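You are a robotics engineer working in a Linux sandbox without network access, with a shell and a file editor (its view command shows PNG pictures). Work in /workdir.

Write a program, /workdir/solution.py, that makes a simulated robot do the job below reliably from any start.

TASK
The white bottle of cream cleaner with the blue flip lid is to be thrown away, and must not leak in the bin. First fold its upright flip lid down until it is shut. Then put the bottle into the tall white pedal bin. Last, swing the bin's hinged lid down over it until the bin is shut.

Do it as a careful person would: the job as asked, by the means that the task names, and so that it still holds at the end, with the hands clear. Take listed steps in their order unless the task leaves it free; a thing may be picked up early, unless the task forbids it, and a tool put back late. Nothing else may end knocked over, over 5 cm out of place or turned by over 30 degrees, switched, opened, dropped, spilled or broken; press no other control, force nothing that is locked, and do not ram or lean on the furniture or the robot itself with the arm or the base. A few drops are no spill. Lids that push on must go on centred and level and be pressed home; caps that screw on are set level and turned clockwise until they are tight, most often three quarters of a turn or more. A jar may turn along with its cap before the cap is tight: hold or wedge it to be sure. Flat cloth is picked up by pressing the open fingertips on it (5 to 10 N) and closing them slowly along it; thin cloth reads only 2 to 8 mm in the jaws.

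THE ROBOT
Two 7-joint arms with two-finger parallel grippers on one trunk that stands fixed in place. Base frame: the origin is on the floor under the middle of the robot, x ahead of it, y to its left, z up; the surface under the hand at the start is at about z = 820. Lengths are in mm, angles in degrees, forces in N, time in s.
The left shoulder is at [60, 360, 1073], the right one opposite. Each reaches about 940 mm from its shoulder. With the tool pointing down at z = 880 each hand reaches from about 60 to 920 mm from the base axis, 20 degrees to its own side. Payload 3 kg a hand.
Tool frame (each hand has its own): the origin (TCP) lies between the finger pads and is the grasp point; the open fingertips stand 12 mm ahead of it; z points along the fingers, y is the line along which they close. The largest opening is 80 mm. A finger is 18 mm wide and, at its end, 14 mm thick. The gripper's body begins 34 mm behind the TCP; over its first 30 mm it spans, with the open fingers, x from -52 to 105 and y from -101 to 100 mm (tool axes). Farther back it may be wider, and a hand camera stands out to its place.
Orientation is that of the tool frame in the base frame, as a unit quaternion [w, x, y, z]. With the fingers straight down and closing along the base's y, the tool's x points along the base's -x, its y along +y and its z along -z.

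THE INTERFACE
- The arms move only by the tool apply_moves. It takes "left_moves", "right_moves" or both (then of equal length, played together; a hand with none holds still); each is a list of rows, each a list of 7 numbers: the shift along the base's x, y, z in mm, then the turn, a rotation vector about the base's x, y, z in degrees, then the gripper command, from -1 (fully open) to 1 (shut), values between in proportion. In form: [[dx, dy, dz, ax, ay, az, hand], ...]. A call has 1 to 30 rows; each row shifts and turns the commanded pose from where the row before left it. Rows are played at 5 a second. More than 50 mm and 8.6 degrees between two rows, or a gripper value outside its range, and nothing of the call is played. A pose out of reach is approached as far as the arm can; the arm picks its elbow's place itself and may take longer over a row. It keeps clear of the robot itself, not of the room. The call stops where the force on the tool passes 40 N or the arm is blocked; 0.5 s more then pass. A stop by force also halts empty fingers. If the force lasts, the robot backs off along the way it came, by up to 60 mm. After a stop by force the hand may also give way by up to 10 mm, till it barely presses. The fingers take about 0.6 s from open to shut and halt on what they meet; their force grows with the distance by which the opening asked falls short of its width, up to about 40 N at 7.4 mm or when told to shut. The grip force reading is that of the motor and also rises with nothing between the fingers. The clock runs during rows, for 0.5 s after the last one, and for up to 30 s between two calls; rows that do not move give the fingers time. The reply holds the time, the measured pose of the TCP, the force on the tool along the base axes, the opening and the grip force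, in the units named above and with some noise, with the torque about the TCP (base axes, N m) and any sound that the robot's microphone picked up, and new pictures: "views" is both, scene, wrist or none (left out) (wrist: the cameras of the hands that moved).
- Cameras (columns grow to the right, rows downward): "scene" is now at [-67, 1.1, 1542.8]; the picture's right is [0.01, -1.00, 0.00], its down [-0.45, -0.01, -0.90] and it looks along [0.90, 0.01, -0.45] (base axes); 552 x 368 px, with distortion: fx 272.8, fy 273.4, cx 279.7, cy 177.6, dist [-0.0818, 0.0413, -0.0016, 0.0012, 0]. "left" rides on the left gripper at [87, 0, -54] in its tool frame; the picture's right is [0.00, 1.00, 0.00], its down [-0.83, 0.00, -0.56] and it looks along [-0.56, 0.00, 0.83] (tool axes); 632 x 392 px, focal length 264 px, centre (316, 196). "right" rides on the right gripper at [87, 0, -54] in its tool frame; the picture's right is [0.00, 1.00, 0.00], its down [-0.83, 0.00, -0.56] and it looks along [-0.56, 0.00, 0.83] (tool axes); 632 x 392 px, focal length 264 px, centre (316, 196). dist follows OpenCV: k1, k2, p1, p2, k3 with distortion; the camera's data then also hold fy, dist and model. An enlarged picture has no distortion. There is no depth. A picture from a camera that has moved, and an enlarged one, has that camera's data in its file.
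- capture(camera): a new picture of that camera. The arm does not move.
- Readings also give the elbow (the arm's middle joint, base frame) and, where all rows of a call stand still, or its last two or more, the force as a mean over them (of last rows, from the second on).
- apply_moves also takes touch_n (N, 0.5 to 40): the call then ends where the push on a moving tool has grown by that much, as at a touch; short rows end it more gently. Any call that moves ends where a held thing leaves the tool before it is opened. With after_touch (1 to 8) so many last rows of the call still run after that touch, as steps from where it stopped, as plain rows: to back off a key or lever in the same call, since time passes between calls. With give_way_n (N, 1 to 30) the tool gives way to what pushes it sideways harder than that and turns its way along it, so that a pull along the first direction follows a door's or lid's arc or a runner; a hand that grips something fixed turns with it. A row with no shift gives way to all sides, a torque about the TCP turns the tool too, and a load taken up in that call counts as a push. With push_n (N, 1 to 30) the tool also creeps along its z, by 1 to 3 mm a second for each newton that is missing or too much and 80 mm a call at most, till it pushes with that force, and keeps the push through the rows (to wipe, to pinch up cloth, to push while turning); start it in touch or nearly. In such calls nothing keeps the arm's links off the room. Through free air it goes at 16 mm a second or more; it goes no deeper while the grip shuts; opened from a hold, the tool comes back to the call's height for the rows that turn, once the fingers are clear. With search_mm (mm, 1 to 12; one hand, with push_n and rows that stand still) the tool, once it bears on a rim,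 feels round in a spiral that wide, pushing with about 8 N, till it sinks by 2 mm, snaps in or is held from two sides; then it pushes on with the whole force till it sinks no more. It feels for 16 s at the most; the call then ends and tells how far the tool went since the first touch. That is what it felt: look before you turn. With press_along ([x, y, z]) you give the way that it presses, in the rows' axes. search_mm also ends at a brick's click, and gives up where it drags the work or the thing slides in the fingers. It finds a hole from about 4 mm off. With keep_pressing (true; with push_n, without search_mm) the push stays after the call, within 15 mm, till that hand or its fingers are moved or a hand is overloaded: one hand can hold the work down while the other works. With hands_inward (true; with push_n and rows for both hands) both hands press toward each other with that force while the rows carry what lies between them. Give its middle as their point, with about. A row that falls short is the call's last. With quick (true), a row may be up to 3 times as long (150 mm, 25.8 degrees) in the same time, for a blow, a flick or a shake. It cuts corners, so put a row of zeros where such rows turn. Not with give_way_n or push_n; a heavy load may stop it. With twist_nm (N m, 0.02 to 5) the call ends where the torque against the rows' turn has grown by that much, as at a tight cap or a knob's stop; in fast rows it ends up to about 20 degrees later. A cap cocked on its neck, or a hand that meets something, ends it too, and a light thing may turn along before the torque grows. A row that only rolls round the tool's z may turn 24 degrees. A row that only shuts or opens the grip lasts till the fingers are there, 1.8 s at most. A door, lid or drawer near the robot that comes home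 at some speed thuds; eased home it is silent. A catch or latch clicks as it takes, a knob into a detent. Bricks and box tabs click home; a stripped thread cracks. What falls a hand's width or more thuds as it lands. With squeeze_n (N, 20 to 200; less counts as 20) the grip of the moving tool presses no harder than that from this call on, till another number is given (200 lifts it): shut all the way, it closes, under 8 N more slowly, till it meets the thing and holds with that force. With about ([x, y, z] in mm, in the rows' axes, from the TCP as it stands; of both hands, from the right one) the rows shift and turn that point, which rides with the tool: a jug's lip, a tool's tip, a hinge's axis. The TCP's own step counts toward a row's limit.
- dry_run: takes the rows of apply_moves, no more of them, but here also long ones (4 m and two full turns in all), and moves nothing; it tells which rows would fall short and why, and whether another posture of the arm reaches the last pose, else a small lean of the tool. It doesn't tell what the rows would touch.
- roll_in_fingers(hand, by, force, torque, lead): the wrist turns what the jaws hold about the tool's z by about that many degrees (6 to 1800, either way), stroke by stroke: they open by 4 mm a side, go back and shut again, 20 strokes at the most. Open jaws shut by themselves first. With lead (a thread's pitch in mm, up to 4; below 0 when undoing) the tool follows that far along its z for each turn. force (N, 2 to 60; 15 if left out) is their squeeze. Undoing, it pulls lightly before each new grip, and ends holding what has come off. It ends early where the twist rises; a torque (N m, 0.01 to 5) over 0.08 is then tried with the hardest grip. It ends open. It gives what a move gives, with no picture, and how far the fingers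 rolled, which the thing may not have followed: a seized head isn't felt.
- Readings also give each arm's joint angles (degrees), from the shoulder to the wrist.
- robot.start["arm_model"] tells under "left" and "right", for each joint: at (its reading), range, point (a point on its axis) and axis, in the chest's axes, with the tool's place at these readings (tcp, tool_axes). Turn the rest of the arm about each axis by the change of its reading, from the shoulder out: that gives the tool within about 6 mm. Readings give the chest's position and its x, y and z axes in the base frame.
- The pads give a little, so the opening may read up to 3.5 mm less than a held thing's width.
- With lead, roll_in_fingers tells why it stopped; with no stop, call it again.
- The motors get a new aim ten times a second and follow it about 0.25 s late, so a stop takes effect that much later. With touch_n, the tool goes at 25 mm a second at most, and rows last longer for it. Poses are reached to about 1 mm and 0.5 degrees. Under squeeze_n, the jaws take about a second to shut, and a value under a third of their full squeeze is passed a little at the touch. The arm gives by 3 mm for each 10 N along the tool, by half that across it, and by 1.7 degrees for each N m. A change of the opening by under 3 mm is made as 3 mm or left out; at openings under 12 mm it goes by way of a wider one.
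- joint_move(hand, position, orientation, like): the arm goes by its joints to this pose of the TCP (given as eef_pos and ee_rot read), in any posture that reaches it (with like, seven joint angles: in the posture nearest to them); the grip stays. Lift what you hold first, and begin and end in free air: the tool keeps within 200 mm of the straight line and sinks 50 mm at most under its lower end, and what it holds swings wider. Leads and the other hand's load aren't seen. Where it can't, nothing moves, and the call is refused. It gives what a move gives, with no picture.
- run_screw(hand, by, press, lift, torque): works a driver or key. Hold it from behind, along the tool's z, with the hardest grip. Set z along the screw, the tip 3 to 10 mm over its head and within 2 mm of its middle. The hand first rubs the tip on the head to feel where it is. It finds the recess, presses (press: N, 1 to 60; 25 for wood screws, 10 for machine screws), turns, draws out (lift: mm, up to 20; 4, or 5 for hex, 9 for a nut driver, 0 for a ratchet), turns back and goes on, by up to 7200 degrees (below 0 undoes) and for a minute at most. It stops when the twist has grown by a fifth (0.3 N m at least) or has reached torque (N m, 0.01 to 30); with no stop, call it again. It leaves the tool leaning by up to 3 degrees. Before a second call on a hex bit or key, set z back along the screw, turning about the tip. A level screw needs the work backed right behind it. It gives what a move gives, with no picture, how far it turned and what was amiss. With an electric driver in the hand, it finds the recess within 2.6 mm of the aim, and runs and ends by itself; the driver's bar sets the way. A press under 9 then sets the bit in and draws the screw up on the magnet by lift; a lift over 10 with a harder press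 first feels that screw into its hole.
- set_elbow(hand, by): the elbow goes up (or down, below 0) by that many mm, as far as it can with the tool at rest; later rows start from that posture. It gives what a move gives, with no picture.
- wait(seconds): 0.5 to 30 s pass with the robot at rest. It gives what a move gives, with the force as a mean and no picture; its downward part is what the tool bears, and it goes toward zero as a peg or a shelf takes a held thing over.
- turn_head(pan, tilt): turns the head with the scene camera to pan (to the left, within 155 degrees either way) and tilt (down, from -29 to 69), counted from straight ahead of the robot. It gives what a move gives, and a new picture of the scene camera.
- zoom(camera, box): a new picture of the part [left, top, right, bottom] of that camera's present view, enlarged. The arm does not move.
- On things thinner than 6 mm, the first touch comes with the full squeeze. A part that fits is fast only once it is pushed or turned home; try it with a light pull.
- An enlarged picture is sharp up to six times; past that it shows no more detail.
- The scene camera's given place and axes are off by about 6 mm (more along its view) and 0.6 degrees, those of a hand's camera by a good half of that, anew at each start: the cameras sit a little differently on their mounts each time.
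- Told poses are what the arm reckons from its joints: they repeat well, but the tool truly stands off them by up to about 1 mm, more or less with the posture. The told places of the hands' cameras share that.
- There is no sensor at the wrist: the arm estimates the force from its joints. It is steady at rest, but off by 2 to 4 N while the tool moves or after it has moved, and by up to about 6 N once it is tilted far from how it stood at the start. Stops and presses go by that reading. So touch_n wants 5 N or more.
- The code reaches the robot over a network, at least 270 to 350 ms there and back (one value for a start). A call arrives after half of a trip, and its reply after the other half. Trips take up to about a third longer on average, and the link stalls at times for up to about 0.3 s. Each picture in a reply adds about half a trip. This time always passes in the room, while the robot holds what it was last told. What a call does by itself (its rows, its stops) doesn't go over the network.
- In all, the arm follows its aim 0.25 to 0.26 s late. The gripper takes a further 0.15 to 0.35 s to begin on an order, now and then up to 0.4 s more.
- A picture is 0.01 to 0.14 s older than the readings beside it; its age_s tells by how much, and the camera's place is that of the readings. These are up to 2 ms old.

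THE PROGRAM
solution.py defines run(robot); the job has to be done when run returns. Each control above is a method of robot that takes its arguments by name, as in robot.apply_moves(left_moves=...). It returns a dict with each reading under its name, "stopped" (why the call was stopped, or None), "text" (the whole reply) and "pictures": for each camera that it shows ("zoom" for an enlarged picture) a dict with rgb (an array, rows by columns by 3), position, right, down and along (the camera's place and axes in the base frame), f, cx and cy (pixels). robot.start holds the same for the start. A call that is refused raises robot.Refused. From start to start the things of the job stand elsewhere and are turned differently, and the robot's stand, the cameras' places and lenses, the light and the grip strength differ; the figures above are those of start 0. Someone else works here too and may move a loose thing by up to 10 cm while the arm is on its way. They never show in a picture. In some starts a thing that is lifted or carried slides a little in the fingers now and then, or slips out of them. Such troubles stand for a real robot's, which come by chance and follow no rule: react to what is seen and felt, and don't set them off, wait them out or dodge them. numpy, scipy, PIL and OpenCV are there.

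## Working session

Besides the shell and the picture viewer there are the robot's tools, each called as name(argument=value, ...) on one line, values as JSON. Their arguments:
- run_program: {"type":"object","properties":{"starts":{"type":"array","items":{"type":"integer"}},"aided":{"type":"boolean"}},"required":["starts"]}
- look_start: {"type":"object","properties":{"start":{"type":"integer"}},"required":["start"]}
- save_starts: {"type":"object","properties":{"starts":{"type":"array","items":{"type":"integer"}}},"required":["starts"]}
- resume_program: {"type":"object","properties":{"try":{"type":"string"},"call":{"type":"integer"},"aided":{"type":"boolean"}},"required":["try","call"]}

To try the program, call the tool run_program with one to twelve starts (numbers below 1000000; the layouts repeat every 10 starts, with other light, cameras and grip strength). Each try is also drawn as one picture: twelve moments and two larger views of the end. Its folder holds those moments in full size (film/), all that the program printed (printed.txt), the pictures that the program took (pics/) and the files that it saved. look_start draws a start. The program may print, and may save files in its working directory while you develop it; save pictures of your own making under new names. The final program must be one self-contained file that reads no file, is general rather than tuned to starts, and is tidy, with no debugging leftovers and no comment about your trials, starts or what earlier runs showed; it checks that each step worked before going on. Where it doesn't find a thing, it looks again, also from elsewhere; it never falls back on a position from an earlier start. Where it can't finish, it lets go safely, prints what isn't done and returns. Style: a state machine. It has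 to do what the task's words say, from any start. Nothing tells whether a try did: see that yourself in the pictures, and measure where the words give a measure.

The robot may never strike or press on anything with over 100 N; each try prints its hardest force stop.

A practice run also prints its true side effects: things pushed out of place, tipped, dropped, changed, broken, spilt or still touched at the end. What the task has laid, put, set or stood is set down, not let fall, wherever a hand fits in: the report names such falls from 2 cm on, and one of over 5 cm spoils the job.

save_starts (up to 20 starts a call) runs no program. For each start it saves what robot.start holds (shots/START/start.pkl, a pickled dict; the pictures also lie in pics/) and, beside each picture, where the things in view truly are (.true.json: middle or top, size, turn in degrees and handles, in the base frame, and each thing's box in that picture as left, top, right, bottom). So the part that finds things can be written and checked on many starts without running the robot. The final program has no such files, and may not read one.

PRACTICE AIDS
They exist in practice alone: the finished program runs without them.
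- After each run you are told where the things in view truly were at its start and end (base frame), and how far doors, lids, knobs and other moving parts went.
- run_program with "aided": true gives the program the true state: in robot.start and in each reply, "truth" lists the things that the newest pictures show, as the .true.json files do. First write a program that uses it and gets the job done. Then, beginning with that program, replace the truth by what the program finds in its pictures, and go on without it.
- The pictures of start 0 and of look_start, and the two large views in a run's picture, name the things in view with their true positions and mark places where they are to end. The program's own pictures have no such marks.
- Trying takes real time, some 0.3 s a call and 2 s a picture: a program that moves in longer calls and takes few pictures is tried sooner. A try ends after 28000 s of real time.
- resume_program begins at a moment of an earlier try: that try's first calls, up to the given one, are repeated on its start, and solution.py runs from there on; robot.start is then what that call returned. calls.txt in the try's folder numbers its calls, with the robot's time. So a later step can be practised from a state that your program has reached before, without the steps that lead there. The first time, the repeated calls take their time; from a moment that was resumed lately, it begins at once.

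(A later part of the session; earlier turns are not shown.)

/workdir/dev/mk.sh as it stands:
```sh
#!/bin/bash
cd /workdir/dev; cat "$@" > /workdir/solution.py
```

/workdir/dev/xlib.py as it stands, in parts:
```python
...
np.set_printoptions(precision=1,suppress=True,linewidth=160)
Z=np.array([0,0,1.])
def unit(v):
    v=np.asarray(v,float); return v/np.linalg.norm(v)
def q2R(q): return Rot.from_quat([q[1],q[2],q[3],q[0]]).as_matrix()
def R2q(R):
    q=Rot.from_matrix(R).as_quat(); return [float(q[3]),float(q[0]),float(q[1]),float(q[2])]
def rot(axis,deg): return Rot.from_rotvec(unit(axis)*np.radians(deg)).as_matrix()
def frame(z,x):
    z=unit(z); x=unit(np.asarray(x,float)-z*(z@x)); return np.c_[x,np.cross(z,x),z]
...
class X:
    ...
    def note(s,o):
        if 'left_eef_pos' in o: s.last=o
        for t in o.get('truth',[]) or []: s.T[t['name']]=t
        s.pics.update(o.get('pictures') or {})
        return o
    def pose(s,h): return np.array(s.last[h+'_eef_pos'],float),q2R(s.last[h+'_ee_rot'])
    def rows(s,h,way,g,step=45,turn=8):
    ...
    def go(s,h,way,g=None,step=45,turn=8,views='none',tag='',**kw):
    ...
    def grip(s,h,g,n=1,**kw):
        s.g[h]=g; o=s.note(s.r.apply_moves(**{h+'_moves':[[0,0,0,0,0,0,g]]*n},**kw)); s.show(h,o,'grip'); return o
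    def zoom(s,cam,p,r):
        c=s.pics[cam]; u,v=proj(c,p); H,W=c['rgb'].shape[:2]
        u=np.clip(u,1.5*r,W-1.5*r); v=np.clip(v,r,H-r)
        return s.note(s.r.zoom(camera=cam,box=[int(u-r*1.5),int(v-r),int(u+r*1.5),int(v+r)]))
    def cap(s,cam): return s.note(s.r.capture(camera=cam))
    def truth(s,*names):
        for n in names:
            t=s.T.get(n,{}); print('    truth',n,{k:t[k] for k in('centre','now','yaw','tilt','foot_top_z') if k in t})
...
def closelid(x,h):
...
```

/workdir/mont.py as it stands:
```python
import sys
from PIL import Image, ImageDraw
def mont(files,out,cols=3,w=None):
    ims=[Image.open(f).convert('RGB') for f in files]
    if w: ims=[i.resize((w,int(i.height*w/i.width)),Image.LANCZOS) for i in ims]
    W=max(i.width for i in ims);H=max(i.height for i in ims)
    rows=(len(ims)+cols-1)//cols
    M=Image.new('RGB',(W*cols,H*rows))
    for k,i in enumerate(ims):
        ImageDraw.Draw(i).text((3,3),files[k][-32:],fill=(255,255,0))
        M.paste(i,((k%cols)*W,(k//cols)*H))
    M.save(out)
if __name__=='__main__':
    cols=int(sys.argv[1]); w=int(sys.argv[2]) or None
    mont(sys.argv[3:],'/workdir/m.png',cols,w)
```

run_program(starts=[2,12,22,3,13,9], aided=true)

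```text
start 2: the program ran to its end; ended at 19 s after 9 calls; force stops 0; side effects: cream cleaner lid is still touched; picture: runs/006_start2/film.png
truly, at the start (base frame, mm): cream cleaner flip lid middle [420.0, -313.0, 1046.0], turned to 100.0 degrees (shut 0.0, open 150.0); cream cleaner middle [429.0, -287.0, 923.0], turned 161.0 degrees; pedal bin middle [500.0, 140.0, 992.0], turned -90.0 degrees; pedal bin lid middle [648.0, 140.0, 1294.0], turned to 94.0 degrees (shut 0.0, open 94.0); spice jar middle [875.0, 253.0, 1620.0], turned -82.0 degrees; kettle lid middle [881.0, 545.0, 1035.0], turned to -0.0 degrees (shut 0.0, open 82.0)
truly, at the end (base frame, mm): cream cleaner flip lid middle [426.0, -298.0, 1043.0], turned to 39.8 degrees (shut 0.0, open 150.0); cream cleaner middle [428.0, -292.0, 923.0], turned 160.0 degrees; pedal bin middle [500.0, 140.0, 992.0], turned -90.0 degrees; pedal bin lid middle [648.0, 140.0, 1294.0], turned to 94.0 degrees (shut 0.0, open 94.0); tumbler middle [600.0, -270.0, 866.0], turned -90.0 degrees; kitchen scale tare button middle [574.0, -155.0, 839.0], slid to -0.0 (shut 0.0, open 2.0); cereal bowl middle [630.0, -400.0, 854.0], turned -90.0 degrees; kitchen scale middle [660.0, -100.0, 829.0], turned -90.0 degrees; saucepan lid middle [632.0, -600.0, 935.0], turned 0.0 degrees; saucepan middle [715.0, -600.0, 869.0], turned 0.0 degrees; spice jar middle [875.0, 253.0, 1620.0], turned -82.0 degrees; kettle lid middle [881.0, 545.0, 1035.0], turned to -0.0 degrees (shut 0.0, open 82.0)
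truly, parts that move: cream cleaner flip lid turns from 0 (shut) to 150 (open) degrees: 100 at the start, -0 to 100 on the way, 39.8 at the end; pedal bin lid turns from 0 (shut) to 94 (open) degrees: 94 at the start, 94 to 94 on the way, 94 at the end; kettle lid turns from 0 (shut) to 82 (open) degrees: -0 at the start, -0 to -0 on the way, -0 at the end; kitchen scale tare button slides from 0 (shut) to 2 (open) mm: -0 at the start, -0 to -0 on the way, -0 at the end
[1.9]  right p [ 408.2 -286.8 1139.9] err [-0.8  0.2 -0.1] F [1.9, 1.8, 1.2] w 0.0 18.2 q [6, -37, 5, 143, 3, 74, 9] |  []
[4.0]  right p [ 408.9 -347.6 1067.6] err [ 1.1 -0.2  0.6] F [2.1, 0.7, -0.1] w 0.0 18.0 q [-2, -36, 4, 153, 3, 63, 19] |  []
[7.9]  right p [ 430.  -282.8 1047.4] err [-0.3  0.4  2.4] F [-1.7, -1.2, 9.1] w 0.0 18.3 q [2, -29, 10, 151, 5, 58, 27] |  ['heard: click']
[9.0]  right p [ 430.5 -284.2 1085.7] err [ 0.2 -1.  -3.3] F [0.4, -1.6, -0.9] w 0.0 18.3 q [1, -31, 9, 147, 5, 64, 26] |  []
[10.9]  right p [ 427.9 -286.8 1018.2] err [-1.1  0.2  0.2] F [0.4, -0.2, 0.7] w 80.0 0.1 q [2, -27, 10, 154, 6, 53, 26] |  []
[12.9] grip right p [ 428.  -286.6 1018.4] err None F [0.5, 0.2, 0.4] w 39.5 27.0 q [2, -27, 10, 154, 6, 53, 26] |  []
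[14.7]  right p [ 430.4 -286.7 1064.3] err [1.4 0.3 4.3] F [-2.9, -0.6, 4.6] w 15.0 26.8 q [1, -30, 9, 149, 5, 60, 26] | stopped in row 1 (right hand): the held thing left the tool; the comma []
    rel [  -2.4   -5.3 -141.3] 0
    truth cream cleaner {'centre': [428.0, -292.0, 923.0], 'yaw': 160.0, 'tilt': 0, 'foot_top_z': [820.0, 1026.0]}
    truth cream cleaner flip lid {'centre': [426.0, -298.0, 1043.0], 'now': 39.8}

start 12: the program ran to its end; ended at 33 s after 20 calls; force stops 0; side effects: cream cleaner is still touched; cream cleaner lid is still touched; picture: runs/006_start12/film.png
truly, at the start (base frame, mm): cream cleaner flip lid middle [420.0, -313.0, 1046.0], turned to 100.0 degrees (shut 0.0, open 150.0); cream cleaner middle [429.0, -287.0, 923.0], turned 161.0 degrees; pedal bin middle [500.0, 140.0, 992.0], turned -90.0 degrees; pedal bin lid middle [648.0, 140.0, 1294.0], turned to 94.0 degrees (shut 0.0, open 94.0); spice jar middle [875.0, 253.0, 1620.0], turned -82.0 degrees; kettle lid middle [881.0, 545.0, 1035.0], turned to -0.0 degrees (shut 0.0, open 82.0)
truly, at the end (base frame, mm): cream cleaner flip lid middle [430.0, -288.0, 1069.0], turned to 0.1 degrees (shut 0.0, open 150.0); cream cleaner middle [427.0, -288.0, 961.0], turned 161.0 degrees; pedal bin middle [500.0, 140.0, 992.0], turned -90.0 degrees; pedal bin lid middle [648.0, 140.0, 1294.0], turned to 94.0 degrees (shut 0.0, open 94.0); tumbler middle [600.0, -270.0, 866.0], turned -90.0 degrees; kitchen scale tare button middle [574.0, -155.0, 839.0], slid to -0.0 (shut 0.0, open 2.0); cereal bowl middle [630.0, -400.0, 854.0], turned -90.0 degrees; kitchen scale middle [660.0, -100.0, 829.0], turned -90.0 degrees; saucepan lid middle [632.0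, -600.0, 935.0], turned 0.0 degrees; top drawer of the left unit middle [590.0, -450.0, 700.0], slid to 0.0 (shut 0.0, open 635.0); saucepan middle [715.0, -600.0, 869.0], turned 0.0 degrees; spice jar middle [875.0, 253.0, 1620.0], turned -82.0 degrees; kettle lid middle [881.0, 545.0, 1035.0], turned to -0.0 degrees (shut 0.0, open 82.0)
truly, parts that move: cream cleaner flip lid turns from 0 (shut) to 150 (open) degrees: 100 at the start, -0 to 100 on the way, 0.1 at the end; pedal bin lid turns from 0 (shut) to 94 (open) degrees: 94 at the start, 94 to 94 on the way, 94 at the end; kettle lid turns from 0 (shut) to 82 (open) degrees: -0 at the start, -0 to -0 on the way, -0 at the end; kitchen scale tare button slides from 0 (shut) to 2 (open) mm: -0 at the start, -0 to -0 on the way, -0 at the end; top drawer of the left unit slides from 0 (shut) to 635 (open) mm: 0 at the start, 0 to 0 on the way, 0 at the end
43, 2, 74, 10] |  []
[3.8]  right p [ 408.1 -346.9 1067.3] err [0.3 0.5 0.3] F [0.0, 0.3, 0.3] w 0.0 31.5 q [0, -36, 2, 153, 1, 63, 20] |  []
[7.7]  right p [ 430.6 -283.7 1047.9] err [ 0.3 -0.5  2.9] F [-1.2, -1.2, 6.6] w 0.0 32.0 q [4, -29, 8, 151, 4, 58, 27] |  ['heard: click']
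[8.8]  right p [ 430.1 -283.6 1086. ] err [-0.2 -0.4 -3. ] F [-0.5, 0.5, -0.4] w 0.0 31.8 q [4, -31, 7, 147, 4, 64, 27] |  []
[10.6]  right p [ 429.2 -286.7 1018.1] err [0.2 0.3 0.1] F [-1.3, -0.7, -0.6] w 80.0 0.1 q [3, -27, 8, 154, 4, 53, 28] |  []
[12.5] grip right p [ 429.2 -286.8 1018.2] err None F [-0.9, -1.1, -1.0] w 39.4 41.1 q [3, -27, 8, 154, 4, 53, 28] |  []
[13.6]  right p [ 429.  -287.2 1057.6] err [ 0.  -0.2 -2.4] F [0.4, -0.9, -6.9] w 39.3 40.7 q [3, -30, 8, 150, 4, 60, 27] |  []
    rel [  0.    0.2 -98.6] 0
[15.1]  right p [ 429.  -287.1 1112.1] err [ 0.  -0.1  2.1] F [0.1, -1.0, -7.7] w 39.4 40.7 q [3, -33, 7, 144, 4, 68, 27] |  []
[16.4]  right p [ 428.5 -286.6 1160.2] err [-0.5  0.4  0.2] F [0.0, -1.5, -8.1] w 39.4 40.6 q [3, -34, 7, 138, 4, 76, 27] |  []
[17.7]  right p [ 429.3 -286.9 1209.7] err [ 0.3  0.1 -0.3] F [-1.1, 0.9, -4.7] w 39.4 40.9 q [3, -33, 6, 130, 4, 83, 27] |  []
[19.0]  right p [ 428.9 -287.2 1260.5] err [-0.1 -0.2  0.5] F [0.1, -0.9, -7.9] w 39.4 40.7 q [3, -32, 6, 122, 3, 90, 27] |  []
    rel [  1.1  -0.8 -98.5] 0
[20.4]  right p [ 429.3 -286.6 1200.6] err [0.3 0.4 0.6] F [-0.4, 0.2, -6.8] w 39.4 40.7 q [3, -33, 6, 132, 4, 82, 27] |  []
[21.7]  right p [ 429.1 -286.8 1139.5] err [ 0.1  0.2 -0.5] F [-1.6, 1.0, -6.8] w 39.4 41.4 q [3, -33, 7, 140, 4, 73, 27] |  []
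[23.0]  right p [ 429.  -287.5 1080.4] err [ 0.  -0.5  0.4] F [-1.3, 0.3, -7.6] w 39.4 40.6 q [3, -31, 8, 148, 4, 63, 27] |  []
[24.3]  right p [ 428.1 -287.5 1139. ] err [-0.9 -0.5 -1. ] F [0.5, 1.4, -7.1] w 39.4 41.3 q [3, -33, 7, 140, 4, 73, 27] |  []
[25.6]  right p [ 429.  -287.2 1199.9] err [ 0.  -0.2 -0.1] F [0.3, -0.7, -6.5] w 39.4 40.9 q [3, -34, 6, 132, 4, 81, 27] |  []
[27.1]  right p [ 429.3 -286.2 1260.3] err [0.3 0.8 0.3] F [-0.4, -0.3, -8.2] w 39.4 40.8 q [2, -32, 6, 122, 3, 90, 27] |  []
    rel [ -0.3   0.2 -98.3] 1
[29.1]  right p [ 428.4 -287.1 1060.5] err [-0.6 -0.1  0.5] F [-0.2, 0.3, -6.0] w 39.4 41.1 q [3, -30, 8, 150, 4, 60, 27] |  []
    rel [ -1.4  -0.9 -98.5] 1
    truth cream cleaner {'centre': [427.0, -288.0, 961.0], 'yaw': 161.0, 'tilt': 1, 'foot_top_z': [857.0, 1065.0]}
    truth cream cleaner flip lid {'centre': [430.0, -288.0, 1069.0], 'now': 0.1}

start 22: the program ran to its end; ended at 33 s after 20 calls; force stops 0; side effects: cream cleaner is still touched; picture: runs/006_start22/film.png
truly, at the start (base frame, mm): cream cleaner flip lid middle [420.0, -313.0, 1046.0], turned to 100.0 degrees (shut 0.0, open 150.0); cream cleaner middle [429.0, -287.0, 923.0], turned 161.0 degrees; pedal bin middle [500.0, 140.0, 992.0], turned -90.0 degrees; pedal bin lid middle [648.0, 140.0, 1294.0], turned to 94.0 degrees (shut 0.0, open 94.0); spice jar middle [875.0, 253.0, 1620.0], turned -82.0 degrees; kettle lid middle [881.0, 545.0, 1035.0], turned to -0.0 degrees (shut 0.0, open 82.0)
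truly, at the end (base frame, mm): cream cleaner flip lid middle [429.0, -287.0, 1072.0], turned to -0.0 degrees (shut 0.0, open 150.0); cream cleaner middle [428.0, -288.0, 964.0], turned 160.0 degrees; pedal bin middle [500.0, 140.0, 992.0], turned -90.0 degrees; pedal bin lid middle [648.0, 140.0, 1294.0], turned to 94.0 degrees (shut 0.0, open 94.0); tumbler middle [600.0, -270.0, 866.0], turned -90.0 degrees; kitchen scale tare button middle [574.0, -155.0, 839.0], slid to -0.0 (shut 0.0, open 2.0); cereal bowl middle [630.0, -400.0, 854.0], turned -90.0 degrees; kitchen scale middle [660.0, -100.0, 829.0], turned -90.0 degrees; saucepan lid middle [632.0, -600.0, 935.0], turned 0.0 degrees; top drawer of the left unit middle [590.0, -450.0, 700.0], slid to 0.0 (shut 0.0, open 635.0); saucepan middle [715.0, -600.0, 869.0], turned 0.0 degrees; spice jar middle [875.0, 253.0, 1620.0], turned -82.0 degrees; kettle lid middle [881.0, 545.0, 1035.0], turned to -0.0 degrees (shut 0.0, open 82.0)
truly, parts that move: cream cleaner flip lid turns from 0 (shut) to 150 (open) degrees: 100 at the start, -0 to 100 on the way, -0 at the end; pedal bin lid turns from 0 (shut) to 94 (open) degrees: 94 at the start, 94 to 94 on the way, 94 at the end; kettle lid turns from 0 (shut) to 82 (open) degrees: -0 at the start, -0 to -0 on the way, -0 at the end; kitchen scale tare button slides from 0 (shut) to 2 (open) mm: -0 at the start, -0 to -0 on the way, -0 at the end; top drawer of the left unit slides from 0 (shut) to 635 (open) mm: 0 at the start, 0 to 0 on the way, 0 at the end
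6, -37, 5, 143, 3, 74, 9] |  []
[3.8]  right p [ 408.1 -347.  1068.4] err [0.3 0.4 1.4] F [1.8, 2.5, 0.3] w 0.0 25.4 q [-2, -36, 4, 153, 2, 63, 19] |  []
[7.7]  right p [ 431.4 -283.6 1047.5] err [ 1.1 -0.4  2.5] F [-0.3, 1.4, 7.2] w 0.0 25.2 q [2, -29, 10, 151, 6, 57, 26] |  ['heard: click']
[8.8]  right p [ 430.  -283.3 1085.4] err [-0.3 -0.1 -3.6] F [1.9, -0.2, -0.2] w 0.0 24.5 q [2, -31, 9, 147, 5, 64, 26] |  []
[10.7]  right p [ 428.2 -287.4 1018.3] err [-0.8 -0.4  0.3] F [2.7, 0.5, 0.4] w 80.0 0.0 q [1, -27, 10, 154, 6, 53, 26] |  []
[12.9] grip right p [ 429.1 -287.6 1018.5] err None F [3.6, 1.6, 0.7] w 39.4 32.0 q [1, -27, 10, 154, 5, 53, 26] |  []
[14.0]  right p [ 429.1 -286.7 1059.9] err [ 0.1  0.3 -0.1] F [2.4, 0.9, -6.7] w 39.4 31.7 q [1, -30, 9, 150, 5, 60, 26] |  []
    rel [ -1.1  -0.3 -95.9] 0
[15.4]  right p [ 428.5 -286.7 1109.9] err [-0.5  0.3 -0.1] F [2.4, 1.3, -6.6] w 39.4 31.8 q [1, -33, 8, 144, 5, 68, 26] |  []
[16.7]  right p [ 429.  -287.4 1159.9] err [ 0.  -0.4 -0.1] F [2.0, 0.8, -9.0] w 39.4 32.4 q [1, -34, 8, 138, 4, 76, 26] |  []
[18.0]  right p [ 429.4 -286.9 1209.2] err [ 0.4  0.1 -0.8] F [4.3, 2.7, -7.5] w 39.4 31.8 q [1, -34, 8, 130, 4, 83, 26] |  []
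[19.2]  right p [ 428.8 -287.7 1259.9] err [-0.2 -0.7 -0.1] F [1.4, 1.2, -7.3] w 39.4 32.0 q [1, -32, 7, 122, 4, 90, 26] |  []
    rel [  0.2   0.7 -95.9] 0
[20.7]  right p [ 428.8 -286.3 1201.2] err [-0.2  0.7  1.2] F [1.5, 0.7, -8.2] w 39.4 32.0 q [1, -34, 8, 131, 4, 82, 26] |  []
[22.1]  right p [ 428.6 -287.  1138.9] err [-0.4  0.  -1.1] F [1.2, 1.6, -6.1] w 39.4 31.6 q [1, -33, 8, 140, 5, 73, 26] |  []
[23.4]  right p [ 429.2 -287.  1080.6] err [0.2 0.  0.6] F [1.9, 0.6, -7.5] w 39.4 32.4 q [2, -31, 9, 148, 5, 63, 26] |  []
[24.7]  right p [ 429.7 -287.6 1140.3] err [ 0.7 -0.6  0.3] F [1.2, 2.2, -6.0] w 39.4 32.4 q [1, -33, 8, 140, 5, 73, 26] |  []
[26.0]  right p [ 428.7 -287.1 1199.6] err [-0.3 -0.1 -0.4] F [1.7, 1.0, -7.0] w 39.4 32.2 q [1, -34, 8, 132, 4, 82, 26] |  []
[27.4]  right p [ 429.1 -286.1 1260. ] err [0.1 0.9 0. ] F [3.4, 1.7, -7.3] w 39.4 31.8 q [1, -32, 8, 122, 4, 90, 27] |  []
    rel [ -0.1   0.1 -96. ] 0
[29.4]  right p [ 429.2 -287.6 1060.4] err [ 0.2 -0.6  0.4] F [1.2, 2.2, -6.3] w 39.4 31.5 q [1, -30, 9, 150, 5, 60, 26] |  []
    rel [ -1.2   0.6 -95.4] 0
    truth cream cleaner {'centre': [428.0, -288.0, 964.0], 'yaw': 160.0, 'tilt': 0, 'foot_top_z': [861.0, 1067.0]}
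    truth cream cleaner flip lid {'centre': [429.0, -287.0, 1072.0], 'now': -0.0}

start 3: the program ran to its end; ended at 32 s after 20 calls; force stops 0; side effects: cream cleaner is still touched; picture: runs/006_start3/film.png
truly, at the start (base frame, mm): cream cleaner flip lid middle [472.0, -211.0, 1046.0], turned to 100.0 degrees (shut 0.0, open 150.0); cream cleaner middle [491.0, -191.0, 923.0], turned 137.0 degrees; pedal bin middle [500.0, 190.0, 992.0], turned -90.0 degrees; pedal bin lid middle [648.0, 190.0, 1294.0], turned to 94.0 degrees (shut 0.0, open 94.0); saucepan lid middle [632.0, -550.0, 935.0], turned 0.0 degrees; spice jar middle [875.0, 303.0, 1620.0], turned -82.0 degrees; rice cooker lid middle [883.0, 250.0, 1035.0], turned -90.0 degrees; spice jar middle [871.0, 240.0, 1620.0], turned -99.0 degrees
truly, at the end (base frame, mm): cream cleaner flip lid middle [491.0, -190.0, 1071.0], turned to -0.0 degrees (shut 0.0, open 150.0); cream cleaner middle [491.0, -191.0, 964.0], turned 137.0 degrees; pedal bin middle [500.0, 190.0, 992.0], turned -90.0 degrees; pedal bin lid middle [648.0, 190.0, 1294.0], turned to 94.0 degrees (shut 0.0, open 94.0); tumbler middle [600.0, -220.0, 866.0], turned -90.0 degrees; kitchen scale tare button middle [574.0, -105.0, 839.0], slid to -0.0 (shut 0.0, open 2.0); cereal bowl middle [630.0, -350.0, 854.0], turned -90.0 degrees; kitchen scale middle [660.0, -50.0, 829.0], turned -90.0 degrees; lid middle [845.0, -90.0, 964.0], turned -90.0 degrees; rice jar middle [845.0, -90.0, 894.0], turned -90.0 degrees; saucepan lid middle [632.0, -550.0, 935.0], turned 0.0 degrees; spice jar middle [875.0, 303.0, 1620.0], turned -82.0 degrees; rice cooker lid middle [883.0, 250.0, 1035.0], turned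 -90.0 degrees; spice jar middle [871.0, 240.0, 1620.0], turned -99.0 degrees; saucepan middle [715.0, -550.0, 869.0], turned 0.0 degrees
truly, parts that move: cream cleaner flip lid turns from 0 (shut) to 150 (open) degrees: 100 at the start, -0 to 100 on the way, -0 at the end; pedal bin lid turns from 0 (shut) to 94 (open) degrees: 94 at the start, 94 to 94 on the way, 94 at the end; kitchen scale tare button slides from 0 (shut) to 2 (open) mm: -0 at the start, -0 to -0 on the way, -0 at the end; pedal turns from 0 (shut) to 6 (open) degrees: -0 at the start, -0 to -0 on the way, -0 at the end
, 4, 71, 20] |  []
[4.3]  right p [ 446.9 -237.7 1067.2] err [-0.1 -0.2  0.2] F [1.1, -1.4, -2.1] w 0.0 24.4 q [3, -25, 14, 144, 7, 60, 56] |  []
[8.1]  right p [ 494.1 -187.8 1046.7] err [0.4 0.3 1.7] F [1.1, 1.9, 4.6] w 0.0 24.3 q [3, -13, 18, 136, 5, 56, 61] |  ['heard: click']
[9.1]  right p [ 493.1 -188.7 1086.5] err [-0.6 -0.6 -2.5] F [2.7, -1.9, 1.5] w 0.0 24.4 q [3, -16, 17, 133, 5, 62, 61] |  []
[10.9]  right p [ 490.9 -190.8 1019.3] err [-0.1  0.2  1.3] F [-0.2, 0.7, 0.2] w 79.9 0.2 q [3, -11, 18, 139, 4, 52, 62] |  []
[12.7] grip right p [ 491.1 -190.6 1019. ] err None F [-0.5, 0.2, 0.1] w 39.6 31.2 q [3, -11, 18, 139, 4, 52, 62] |  []
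[13.7]  right p [ 491.  -191.7 1059.5] err [ 0.  -0.7 -0.5] F [0.2, -0.6, -5.6] w 39.6 30.6 q [3, -14, 17, 136, 5, 58, 60] |  []
    rel [  1.    0.7 -96.5] 1
[15.1]  right p [ 491.  -190.3 1110. ] err [0.  0.7 0. ] F [1.0, -1.8, -6.3] w 39.6 31.4 q [3, -17, 17, 130, 5, 66, 61] |  []
[16.3]  right p [ 491.  -190.9 1160. ] err [0.  0.1 0. ] F [0.3, -0.4, -5.9] w 39.6 31.3 q [3, -18, 16, 124, 5, 73, 60] |  []
[17.5]  right p [ 491.4 -191.6 1210.1] err [ 0.4 -0.6  0.1] F [0.6, 1.5, -6.6] w 39.6 30.9 q [3, -18, 16, 117, 5, 81, 61] |  []
[18.7]  right p [ 491.  -190.6 1260.2] err [0.  0.4 0.2] F [0.4, 0.5, -6.4] w 39.6 30.8 q [3, -18, 15, 109, 5, 88, 61] |  []
    rel [  0.   -0.4 -96.2] 0
[20.1]  right p [ 490.9 -190.9 1199.5] err [-0.1  0.1 -0.5] F [1.2, 0.5, -4.5] w 39.6 31.0 q [3, -19, 16, 119, 5, 79, 60] |  []
[21.3]  right p [ 491.  -191.  1140.5] err [0.  0.  0.5] F [0.9, -1.6, -5.9] w 39.6 30.9 q [3, -18, 16, 127, 5, 70, 60] |  []
[22.5]  right p [ 490.9 -190.3 1080.2] err [-0.1  0.7  0.2] F [0.7, -1.1, -4.0] w 39.6 31.1 q [3, -15, 17, 133, 5, 62, 61] |  []
[23.7]  right p [ 490.9 -191.8 1139. ] err [-0.1 -0.8 -1. ] F [3.2, -1.1, -6.9] w 39.6 31.0 q [3, -18, 16, 127, 5, 70, 60] |  []
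[25.0]  right p [ 491.7 -190.7 1200.9] err [0.7 0.3 0.9] F [0.4, -1.0, -6.8] w 39.6 30.9 q [3, -19, 16, 119, 5, 79, 60] |  []
[26.2]  right p [ 490.9 -191.8 1259.5] err [-0.1 -0.8 -0.5] F [2.1, 0.9, -5.1] w 39.6 30.9 q [3, -18, 15, 109, 4, 88, 61] |  []
    rel [  0.1  -0.2 -96.5] 0
[28.1]  right p [ 490.2 -190.  1060.8] err [-0.8  1.   0.8] F [1.5, 0.1, -5.8] w 39.6 30.8 q [4, -14, 17, 136, 5, 58, 61] |  []
    rel [  0.8   0.  -95.8] 0
    truth cream cleaner {'centre': [491.0, -191.0, 964.0], 'yaw': 137.0, 'tilt': 0, 'foot_top_z': [861.0, 1067.0]}
    truth cream cleaner flip lid {'centre': [491.0, -190.0, 1071.0], 'now': -0.0}

start 13: the program ran to its end; ended at 32 s after 20 calls; force stops 0; side effects: cream cleaner is still touched; picture: runs/006_start13/film.png
truly, at the start (base frame, mm): cream cleaner flip lid middle [472.0, -211.0, 1046.0], turned to 100.0 degrees (shut 0.0, open 150.0); cream cleaner middle [491.0, -191.0, 923.0], turned 137.0 degrees; pedal bin middle [500.0, 190.0, 992.0], turned -90.0 degrees; pedal bin lid middle [648.0, 190.0, 1294.0], turned to 94.0 degrees (shut 0.0, open 94.0); saucepan lid middle [632.0, -550.0, 935.0], turned 0.0 degrees; spice jar middle [875.0, 303.0, 1620.0], turned -82.0 degrees; rice cooker lid middle [883.0, 250.0, 1035.0], turned -90.0 degrees; spice jar middle [871.0, 240.0, 1620.0], turned -99.0 degrees
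truly, at the end (base frame, mm): cream cleaner flip lid middle [490.0, -190.0, 1072.0], turned to -0.0 degrees (shut 0.0, open 150.0); cream cleaner middle [490.0, -191.0, 965.0], turned 137.0 degrees; pedal bin middle [500.0, 190.0, 992.0], turned -90.0 degrees; pedal bin lid middle [648.0, 190.0, 1294.0], turned to 94.0 degrees (shut 0.0, open 94.0); tumbler middle [600.0, -220.0, 866.0], turned -90.0 degrees; kitchen scale tare button middle [574.0, -105.0, 839.0], slid to -0.0 (shut 0.0, open 2.0); cereal bowl middle [630.0, -350.0, 854.0], turned -90.0 degrees; kitchen scale middle [660.0, -50.0, 829.0], turned -90.0 degrees; lid middle [845.0, -90.0, 964.0], turned -90.0 degrees; rice jar middle [845.0, -90.0, 894.0], turned -90.0 degrees; saucepan lid middle [632.0, -550.0, 935.0], turned 0.0 degrees; top drawer of the left unit middle [590.0, -400.0, 700.0], slid to 0.0 (shut 0.0, open 635.0); spice jar middle [875.0, 303.0, 1620.0], turned -82.0 degrees; rice cooker lid middle [883.0, 250.0, 1035.0], turned -90.0 degrees; spice jar middle [871.0, 240.0, 1620.0], turned -99.0 degrees; saucepan middle [715.0, -550.0, 869.0], turned 0.0 degrees
truly, parts that move: cream cleaner flip lid turns from 0 (shut) to 150 (open) degrees: 100 at the start, -0 to 100 on the way, -0 at the end; pedal bin lid turns from 0 (shut) to 94 (open) degrees: 94 at the start, 94 to 94 on the way, 94 at the end; kitchen scale tare button slides from 0 (shut) to 2 (open) mm: -0 at the start, -0 to -0 on the way, -0 at the end; top drawer of the left unit slides from 0 (shut) to 635 (open) mm: 0 at the start, 0 to 0 on the way, 0 at the end; pedal turns from 0 (shut) to 6 (open) degrees: -0 at the start, -0 to -0 on the way, -0 at the end
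]  right p [ 447.  -237.4 1067. ] err [-0.   0.1  0. ] F [0.9, -0.4, -0.4] w 0.0 18.5 q [2, -25, 15, 144, 8, 60, 54] |  []
[8.0]  right p [ 494.6 -187.7 1047.4] err [0.9 0.4 2.4] F [-2.0, -1.7, 6.7] w 0.0 18.6 q [2, -13, 19, 136, 5, 56, 61] |  ['heard: click']
[9.2]  right p [ 493.3 -188.2 1086.8] err [-0.4 -0.1 -2.2] F [0.9, -0.5, -0.5] w 0.0 18.6 q [2, -16, 19, 132, 5, 62, 61] |  []
[11.0]  right p [ 491.  -191.3 1018.4] err [ 0.  -0.3  0.4] F [0.3, -0.6, -0.3] w 80.1 0.0 q [2, -11, 19, 139, 5, 52, 61] |  []
[13.2] grip right p [ 491.3 -191.3 1018. ] err None F [0.3, -0.1, -1.2] w 39.5 26.9 q [2, -11, 19, 139, 5, 52, 61] |  []
[14.3]  right p [ 491.  -191.2 1059.1] err [ 0.  -0.2 -0.9] F [0.9, -0.2, -9.0] w 39.5 26.7 q [2, -14, 19, 136, 6, 58, 60] |  []
    rel [ -1.    0.2 -95.1] 0
[15.7]  right p [ 491.  -191.2 1110.9] err [ 0.  -0.2  0.9] F [-0.3, -0.2, -8.9] w 39.5 27.4 q [2, -17, 18, 130, 6, 66, 60] |  []
[16.9]  right p [ 490.7 -191.5 1159.9] err [-0.3 -0.5 -0.1] F [0.1, -1.0, -8.8] w 39.5 26.8 q [2, -19, 17, 124, 6, 74, 60] |  []
[18.1]  right p [ 491.6 -190.6 1208.8] err [ 0.6  0.4 -1.2] F [1.5, -0.3, -9.0] w 39.5 27.1 q [2, -18, 17, 117, 5, 81, 60] |  []
[19.3]  right p [ 490.5 -191.  1260.5] err [-0.5  0.   0.5] F [1.3, -0.9, -7.9] w 39.5 27.2 q [1, -18, 17, 109, 5, 88, 60] |  []
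    rel [  0.5   0.  -95.5] 0
[20.6]  right p [ 490.5 -191.1 1200.5] err [-0.5 -0.1  0.5] F [0.9, -0.3, -6.5] w 39.5 27.3 q [2, -19, 17, 119, 6, 79, 60] |  []
[21.8]  right p [ 491.4 -191.1 1139.4] err [ 0.4 -0.1 -0.6] F [0.3, -0.1, -6.6] w 39.5 27.1 q [2, -18, 18, 127, 5, 71, 60] |  []
[23.0]  right p [ 491.4 -190.5 1080.3] err [0.4 0.5 0.3] F [-0.5, -0.5, -5.8] w 39.5 27.5 q [2, -16, 18, 134, 6, 61, 60] |  []
[24.2]  right p [ 490.2 -191.1 1140.1] err [-0.8 -0.1  0.1] F [0.9, -0.2, -8.9] w 39.5 26.7 q [2, -18, 17, 127, 6, 70, 60] |  []
[25.4]  right p [ 491.5 -191.4 1200.4] err [ 0.5 -0.4  0.4] F [0.6, 0.1, -8.8] w 39.5 26.4 q [2, -19, 17, 119, 6, 79, 60] |  []
[26.6]  right p [ 491.1 -191.6 1260. ] err [ 0.1 -0.6  0. ] F [1.5, -0.6, -9.5] w 39.5 26.8 q [2, -18, 16, 109, 5, 88, 60] |  []
    rel [ -0.1   0.6 -95. ] 0
[28.5]  right p [ 490.5 -190.1 1060. ] err [-0.5  0.9  0. ] F [0.0, -0.4, -6.7] w 39.5 27.5 q [2, -14, 18, 136, 5, 58, 61] |  []
    rel [ -0.5  -0.9 -95. ] 0
    truth cream cleaner {'centre': [490.0, -191.0, 965.0], 'yaw': 137.0, 'tilt': 0, 'foot_top_z': [861.0, 1068.0]}
    truth cream cleaner flip lid {'centre': [490.0, -190.0, 1072.0], 'now': -0.0}

start 9: the program ran to its end; ended at 30 s after 18 calls; force stops 0; side effects: none; picture: runs/006_start9/film.png
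truly, at the start (base frame, mm): cream cleaner flip lid middle [467.0, -176.0, 1046.0], turned to 100.0 degrees (shut 0.0, open 150.0); cream cleaner middle [492.0, -186.0, 923.0], turned 69.0 degrees; pedal bin middle [600.0, 140.0, 992.0], turned -90.0 degrees; pedal bin lid middle [748.0, 140.0, 1294.0], turned to 94.0 degrees (shut 0.0, open 94.0)
truly, at the end (base frame, mm): cream cleaner flip lid middle [709.0, -261.0, 958.0], turned to 62.5 degrees (shut 0.0, open 150.0); cream cleaner middle [613.0, -227.0, 887.0], turned 70.0 degrees; pedal bin middle [600.0, 140.0, 992.0], turned -90.0 degrees; pedal bin lid middle [748.0, 140.0, 1294.0], turned to 94.0 degrees (shut 0.0, open 94.0); kitchen scale tare button middle [674.0, -155.0, 839.0], slid to -0.0 (shut 0.0, open 2.0); tumbler middle [722.0, -279.0, 866.0], turned -93.0 degrees
truly, parts that move: cream cleaner flip lid turns from 0 (shut) to 150 (open) degrees: 100 at the start, -0 to 100 on the way, 62.5 at the end; pedal bin lid turns from 0 (shut) to 94 (open) degrees: 94 at the start, 94 to 94 on the way, 94 at the end; kitchen scale tare button slides from 0 (shut) to 2 (open) mm: -0 at the start, -0 to -0 on the way, -0 at the end; pedal turns from 0 (shut) to 6 (open) degrees: -0 at the start, -0 to -0 on the way, -0 at the end
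[1.9]  right p [ 472.  -186.8 1140.5] err [ 0.  -0.8  0.5] F [0.2, -0.1, -1.1] w 0.0 29.2 q [10, -20, 12, 129, 4, 71, 19] |  []
[5.1]  right p [ 431.6 -162.6 1067.1] err [-0.7  0.3  0.1] F [1.6, -1.2, -1.3] w 0.0 29.7 q [22, -22, 5, 142, 2, 60, -43] |  []
[8.9]  right p [ 496.7 -187.1 1047.4] err [1.  0.3 2.4] F [-0.7, 0.4, 7.8] w 0.0 29.8 q [20, -12, 2, 135, 1, 56, -48] |  ['heard: click']
[10.2]  right p [ 494.9 -187.6 1086.9] err [-0.8 -0.2 -2.1] F [1.0, -0.7, -1.0] w 0.0 29.6 q [19, -14, 2, 132, 0, 62, -48] |  []
[12.0]  right p [ 492.4 -185.4 1017.6] err [ 0.4  0.6 -0.4] F [0.2, 0.0, -0.5] w 80.2 0.1 q [20, -10, 2, 138, 1, 52, -47] |  []
[13.7] grip right p [ 492.5 -185.4 1017.5] err None F [1.1, 0.0, -0.1] w 39.5 40.8 q [20, -10, 2, 138, 1, 52, -47] |  []
[14.7]  right p [ 490.7 -186.5 1057.3] err [-1.3 -0.5 -2.7] F [-4.0, 1.9, -9.6] w 40.3 39.8 q [19, -13, 2, 135, 1, 58, -48] |  []
    rel [ -4.7   1.5 -99.3] 3
[16.2]  right p [ 493.6 -186.2 1112.3] err [ 1.6 -0.2  2.3] F [0.5, 0.9, -8.5] w 39.5 40.9 q [19, -16, 2, 130, 0, 66, -47] |  []
[17.5]  right p [ 492.  -185.4 1160.1] err [0.  0.6 0.1] F [-0.2, 2.2, -9.3] w 39.5 40.9 q [19, -17, 2, 124, 1, 73, -48] |  []
[18.9]  right p [ 492.1 -186.4 1210.4] err [ 0.1 -0.4  0.4] F [1.4, 0.7, -6.5] w 39.5 41.2 q [19, -17, 2, 116, 1, 81, -47] |  []
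[20.1]  right p [ 491.5 -185.8 1259.6] err [-0.5  0.2 -0.4] F [1.5, -1.2, -7.4] w 39.5 41.2 q [19, -16, 2, 109, 0, 88, -47] |  []
    rel [  0.5  -1.2 -98.6] 0
[21.5]  right p [ 492.3 -186.3 1200.5] err [ 0.3 -0.3  0.5] F [-1.9, -0.7, -7.3] w 39.5 40.3 q [19, -17, 2, 118, 1, 79, -48] |  []
[22.7]  right p [ 491.8 -185.6 1140.4] err [-0.2  0.4  0.4] F [0.1, -0.9, -9.2] w 39.5 41.1 q [19, -17, 2, 126, 1, 70, -48] |  []
[24.0]  right p [ 491.9 -186.1 1079.5] err [-0.1 -0.1 -0.5] F [-0.7, 0.8, -7.6] w 39.5 40.8 q [19, -14, 3, 133, 0, 61, -47] |  []
[25.3]  right p [ 492.  -186.3 1140.7] err [ 0.  -0.3  0.7] F [-0.4, -0.3, -8.0] w 39.5 41.4 q [19, -17, 3, 126, 1, 71, -47] |  []
[26.9]  right p [ 492.5 -185.8 1199.7] err [ 0.5  0.2 -0.3] F [-0.1, 0.6, -0.3] w 0.0 30.9 q [19, -17, 3, 118, 1, 79, -48] | stopped in row 2 (right hand): the held thing left the tool; the comma ['heard: thud']
    truth cream cleaner {'centre': [613.0, -227.0, 887.0], 'yaw': 70.0, 'tilt': 61, 'foot_top_z': [816.0, 957.0]}
    truth cream cleaner flip lid {'centre': [709.0, -261.0, 958.0], 'now': 62.5}
```

```bash
cd /workdir/dev
python3 - <<'E'
s=open('xlib.py').read()
s=s.replace("Z=np.array([0,0,1.])","Z=np.array([0,0,1.])\nimport builtins\ndef print(*a):\n    with open('log.txt','a') as f: builtins.print(*a,file=f)\n",1)
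open('xlib.py','w').write(s)
E
cat > e4.py <<'E'
def run(robot):
    x=X(robot); h='right'
    b,u,R=closelid(x,h)
    for R1 in (R,rot(Z,-90)@R):
        x.go(h,[(b+Z*1090,None),(b+Z*1090,R1),(b+Z*1090,R1)],g=-1)
        for z in (1020,1014,1010,1006,1003,1000):
            o=x.go(h,[(b+Z*z,R1)],g=-1,touch_n=6)
            x.grip(h,1,squeeze_n=20,views='wrist' if z==1003 else 'none'); x.grip(h,-1)
            if o['stopped']: break
    x.go(h,[(b+Z*1100,None)])
    for d in (unit(np.cross(u,Z)),u):
        if d[0]<0:d=-d
        Rr=frame(-Z*np.cos(np.radians(70))+d*np.sin(np.radians(70)),Z)
        Rr=frame(-Z*np.cos(np.radians(56))+d*np.sin(np.radians(56))*0,d*-1) if 0 else frame(-Z*np.cos(np.radians(56))+d*np.sin(np.radians(56)),-Z)
        p=b+Z*1010-d*200-Rr@[87,0,-54]
        print(robot.dry_run(right_moves=x.rows(h,[(p,Rr)],-1,step=4000,turn=170))['text'])
    x.cap('scene'); x.zoom('scene',b+Z*980,31)
    x.truth('cream cleaner','cream cleaner flip lid')
E
./mk.sh xlib.py e4.py
```

```text
(no output)
```

run_program(starts=[3], aided=true)

```text
start 3: the program ran to its end; ended at 86 s after 47 calls; force stops 0; side effects: none; picture: runs/007_start3/film.png
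truly, at the start (base frame, mm): cream cleaner flip lid middle [472.0, -211.0, 1046.0], turned to 100.0 degrees (shut 0.0, open 150.0); cream cleaner middle [491.0, -191.0, 923.0], turned 137.0 degrees; pedal bin middle [500.0, 190.0, 992.0], turned -90.0 degrees; pedal bin lid middle [648.0, 190.0, 1294.0], turned to 94.0 degrees (shut 0.0, open 94.0); saucepan lid middle [632.0, -550.0, 935.0], turned 0.0 degrees; spice jar middle [875.0, 303.0, 1620.0], turned -82.0 degrees; rice cooker lid middle [883.0, 250.0, 1035.0], turned -90.0 degrees; spice jar middle [871.0, 240.0, 1620.0], turned -99.0 degrees
truly, at the end (base frame, mm): cream cleaner flip lid middle [492.0, -191.0, 1030.0], turned to -0.0 degrees (shut 0.0, open 150.0); cream cleaner middle [491.0, -192.0, 923.0], turned 137.0 degrees; pedal bin middle [500.0, 190.0, 992.0], turned -90.0 degrees; pedal bin lid middle [648.0, 190.0, 1294.0], turned to 94.0 degrees (shut 0.0, open 94.0); tumbler middle [600.0, -220.0, 866.0], turned -90.0 degrees; cereal bowl middle [630.0, -350.0, 854.0], turned -90.0 degrees; kitchen scale middle [660.0, -50.0, 829.0], turned -90.0 degrees; lid middle [845.0, -90.0, 964.0], turned -90.0 degrees; saucepan lid middle [632.0, -550.0, 935.0], turned 0.0 degrees; rice jar middle [845.0, -90.0, 894.0], turned -90.0 degrees; spice jar middle [875.0, 303.0, 1620.0], turned -82.0 degrees; rice cooker lid middle [883.0, 250.0, 1035.0], turned -90.0 degrees; spice jar middle [871.0, 240.0, 1620.0], turned -99.0 degrees
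truly, parts that move: cream cleaner flip lid turns from 0 (shut) to 150 (open) degrees: 100 at the start, -0 to 100 on the way, -0 at the end; pedal bin lid turns from 0 (shut) to 94 (open) degrees: 94 at the start, 94 to 94 on the way, 94 at the end; kitchen scale tare button slides from 0 (shut) to 2 (open) mm: -0 at the start, -0 to -0 on the way, -0 at the end; pedal turns from 0 (shut) to 6 (open) degrees: -0 at the start, -0 to -0 on the way, -0 at the end
```

```bash
cd /workdir; find runs/007_start3 -name log.txt; cat $(find runs/007_start3 -name log.txt) | sed 's/q \[[^]]*\]//; s/err None//' | grep -v "grip right.* w \(79\|80\)" | cut -c1-220 | tail -36; python3 mont.py 3 0 $(ls runs/007_start3/pics/*_right.png | tail -2) runs/007_start3/pics/*zoom.png
```

```text
runs/007_start3/log.txt
[1.9]  right p [ 471.  -191.5 1140.2] err [ 0.  -0.5  0.2] F [3.6, -1.5, 0.8] w 0.0 24.0  |  []
[4.3]  right p [ 447.1 -237.2 1067.2] err [0.1 0.3 0.2] F [0.7, -1.4, -2.5] w 0.0 24.4  |  []
[8.1]  right p [ 493.8 -188.6 1046.6] err [ 0.1 -0.5  1.6] F [0.5, 2.3, 5.0] w 0.0 24.1  |  ['heard: click']
[9.1]  right p [ 493.8 -187.8 1087.5] err [ 0.1  0.3 -1.5] F [2.4, -2.0, 1.9] w 0.0 24.1  |  []
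[10.5]  right p [ 491.5 -191.8 1090.1] err [ 0.5 -0.8  0.1] F [0.9, -0.1, 0.0] w 79.9 0.0  |  []
[14.1]  right p [ 490.8 -190.5 1019.5] err [-0.2  0.5 -0.5] F [-0.3, -0.4, 0.5] w 79.9 0.0  |  []
[16.7] grip right p [ 490.7 -190.6 1019.7]  F [-0.5, -0.8, 0.7] w 39.6 18.5  |  []
[19.3]  right p [ 490.9 -191.4 1014.8] err [-0.1 -0.4  0.8] F [0.4, 0.6, 0.3] w 79.5 0.1  |  []
[22.1] grip right p [ 490.9 -190.9 1015.1]  F [0.3, 0.0, 0.1] w 39.6 18.4  |  []
[24.6]  right p [ 490.7 -190.9 1010.1] err [-0.3  0.1  0.1] F [0.1, -1.5, 0.1] w 79.5 0.1  |  []
[27.2] grip right p [ 490.7 -191.  1010.1]  F [-0.6, -2.4, -0.1] w 39.6 17.8  |  []
[29.8]  right p [ 490.8 -191.  1005.4] err [-0.2  0.  -0.6] F [1.5, -2.8, 2.2] w 79.5 0.1  |  []
[32.6] grip right p [ 490.8 -191.1 1005.5]  F [1.3, -3.1, 2.4] w 39.6 18.7  |  []
[35.0]  right p [ 491.1 -190.9 1003.8] err [0.1 0.1 0.8] F [3.0, -3.4, 2.6] w 79.5 0.1  |  []
[37.6] grip right p [ 491.1 -191.  1003.7]  F [3.1, -3.3, 2.6] w 38.6 18.7  |  []
[40.8]  right p [ 491.2 -191.2 1000.5] err [ 0.2 -0.2  0.5] F [1.6, -2.2, 4.9] w 79.9 0.1  |  []
[43.4] grip right p [ 491.1 -191.3 1000.4]  F [1.5, -3.4, 5.0] w 39.6 18.8  |  []
[49.0]  right p [ 490.6 -190.5 1088.9] err [-0.4  0.5 -1.1] F [0.5, -0.9, 0.4] w 79.5 0.1  |  []
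[52.6]  right p [ 490.8 -191.2 1020.4] err [-0.2 -0.2  0.4] F [2.3, 0.2, 0.6] w 79.5 0.1  |  []
[55.2] grip right p [ 490.7 -191.1 1020.4]  F [1.8, 0.4, 0.5] w 39.6 18.4  |  []
[57.9]  right p [ 491.5 -190.2 1013.9] err [ 0.5  0.8 -0.1] F [3.0, -0.1, 0.3] w 79.9 0.0  |  []
[60.5] grip right p [ 491.3 -190.6 1013.9]  F [2.0, 0.2, 0.4] w 39.6 18.3  |  []
[63.0]  right p [ 491.4 -190.7 1009.8] err [ 0.4  0.3 -0.2] F [1.5, 0.6, 0.9] w 79.5 0.1  |  []
[65.4] grip right p [ 491.6 -190.7 1010.9]  F [0.4, 0.8, 3.6] w 41.6 17.5  |  []
[68.0]  right p [ 490.9 -190.9 1005.6] err [-0.1  0.1 -0.4] F [-0.7, 1.0, -1.1] w 79.5 0.0  |  []
[70.2] grip right p [ 491.4 -190.7 1008.4]  F [-1.6, 0.7, 4.4] w 44.9 17.3  |  []
[73.2]  right p [ 490.1 -192.  1001.3] err [-0.9 -1.  -1.7] F [1.4, -1.2, 0.2] w 79.9 0.0  |  []
[75.7] grip right p [ 490.6 -191.9 1003.4]  F [0.4, -0.1, 6.1] w 50.5 17.2  |  []
[79.0]  right p [ 491.1 -191.4 1000.4] err [ 0.1 -0.4  0.4] F [1.0, -1.2, 3.0] w 79.5 0.2  | stopped in row 1 (right hand): the force on the tool changed by as muc []
[81.0] grip right p [ 491.1 -191.3 1000.5]  F [0.1, -1.1, 6.6] w 53.8 18.0  |  []
[84.2]  right p [ 490.4 -190.6 1097.8] err [-0.6  0.4 -2.2] F [-0.6, -0.4, -0.7] w 79.9 0.1  |  []
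every row is in reach
every row is in reach
    truth cream cleaner {'centre': [491.0, -192.0, 923.0], 'yaw': 137.0, 'tilt': 0, 'foot_top_z': [820.0, 1025.0]}
    truth cream cleaner flip lid {'centre': [492.0, -191.0, 1030.0], 'now': -0.0}
```

View /workdir/m.png

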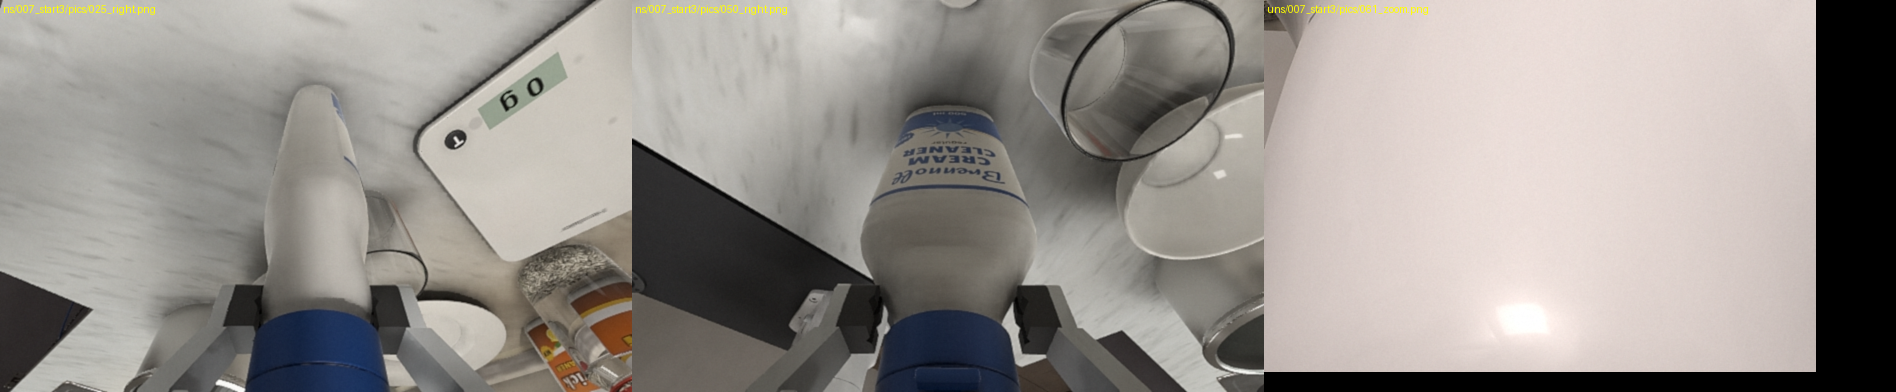

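```bash
cd /workdir/dev; cat > e5.py <<'E'
def run(robot):
    x=X(robot); h='right'
    b,u,R=closelid(x,h)
    x.go(h,[(b+Z*1090,R),(b+Z*1090,R),(b+Z*1090,R),(b+Z*1020,R),(b+Z*1002.5,R)],g=-1)
    x.grip(h,1,views='wrist')
    for z in (1060,1110,1160,1210,1260,1200,1140,1080)+(1140,1200,1260,1060)*4:
        o=x.go(h,[(b+Z*z,R)]); 
        print('    rel',np.array(x.T['cream cleaner']['centre'])-x.pose(h)[0],x.T['cream cleaner']['tilt'],x.T['cream cleaner flip lid']['now'])
        if o['stopped']: break
    x.note(robot.wait(seconds=1));x.cap('right')
    x.truth('cream cleaner','cream cleaner flip lid')
E
./mk.sh xlib.py e5.py
```

```text
(no output)
```

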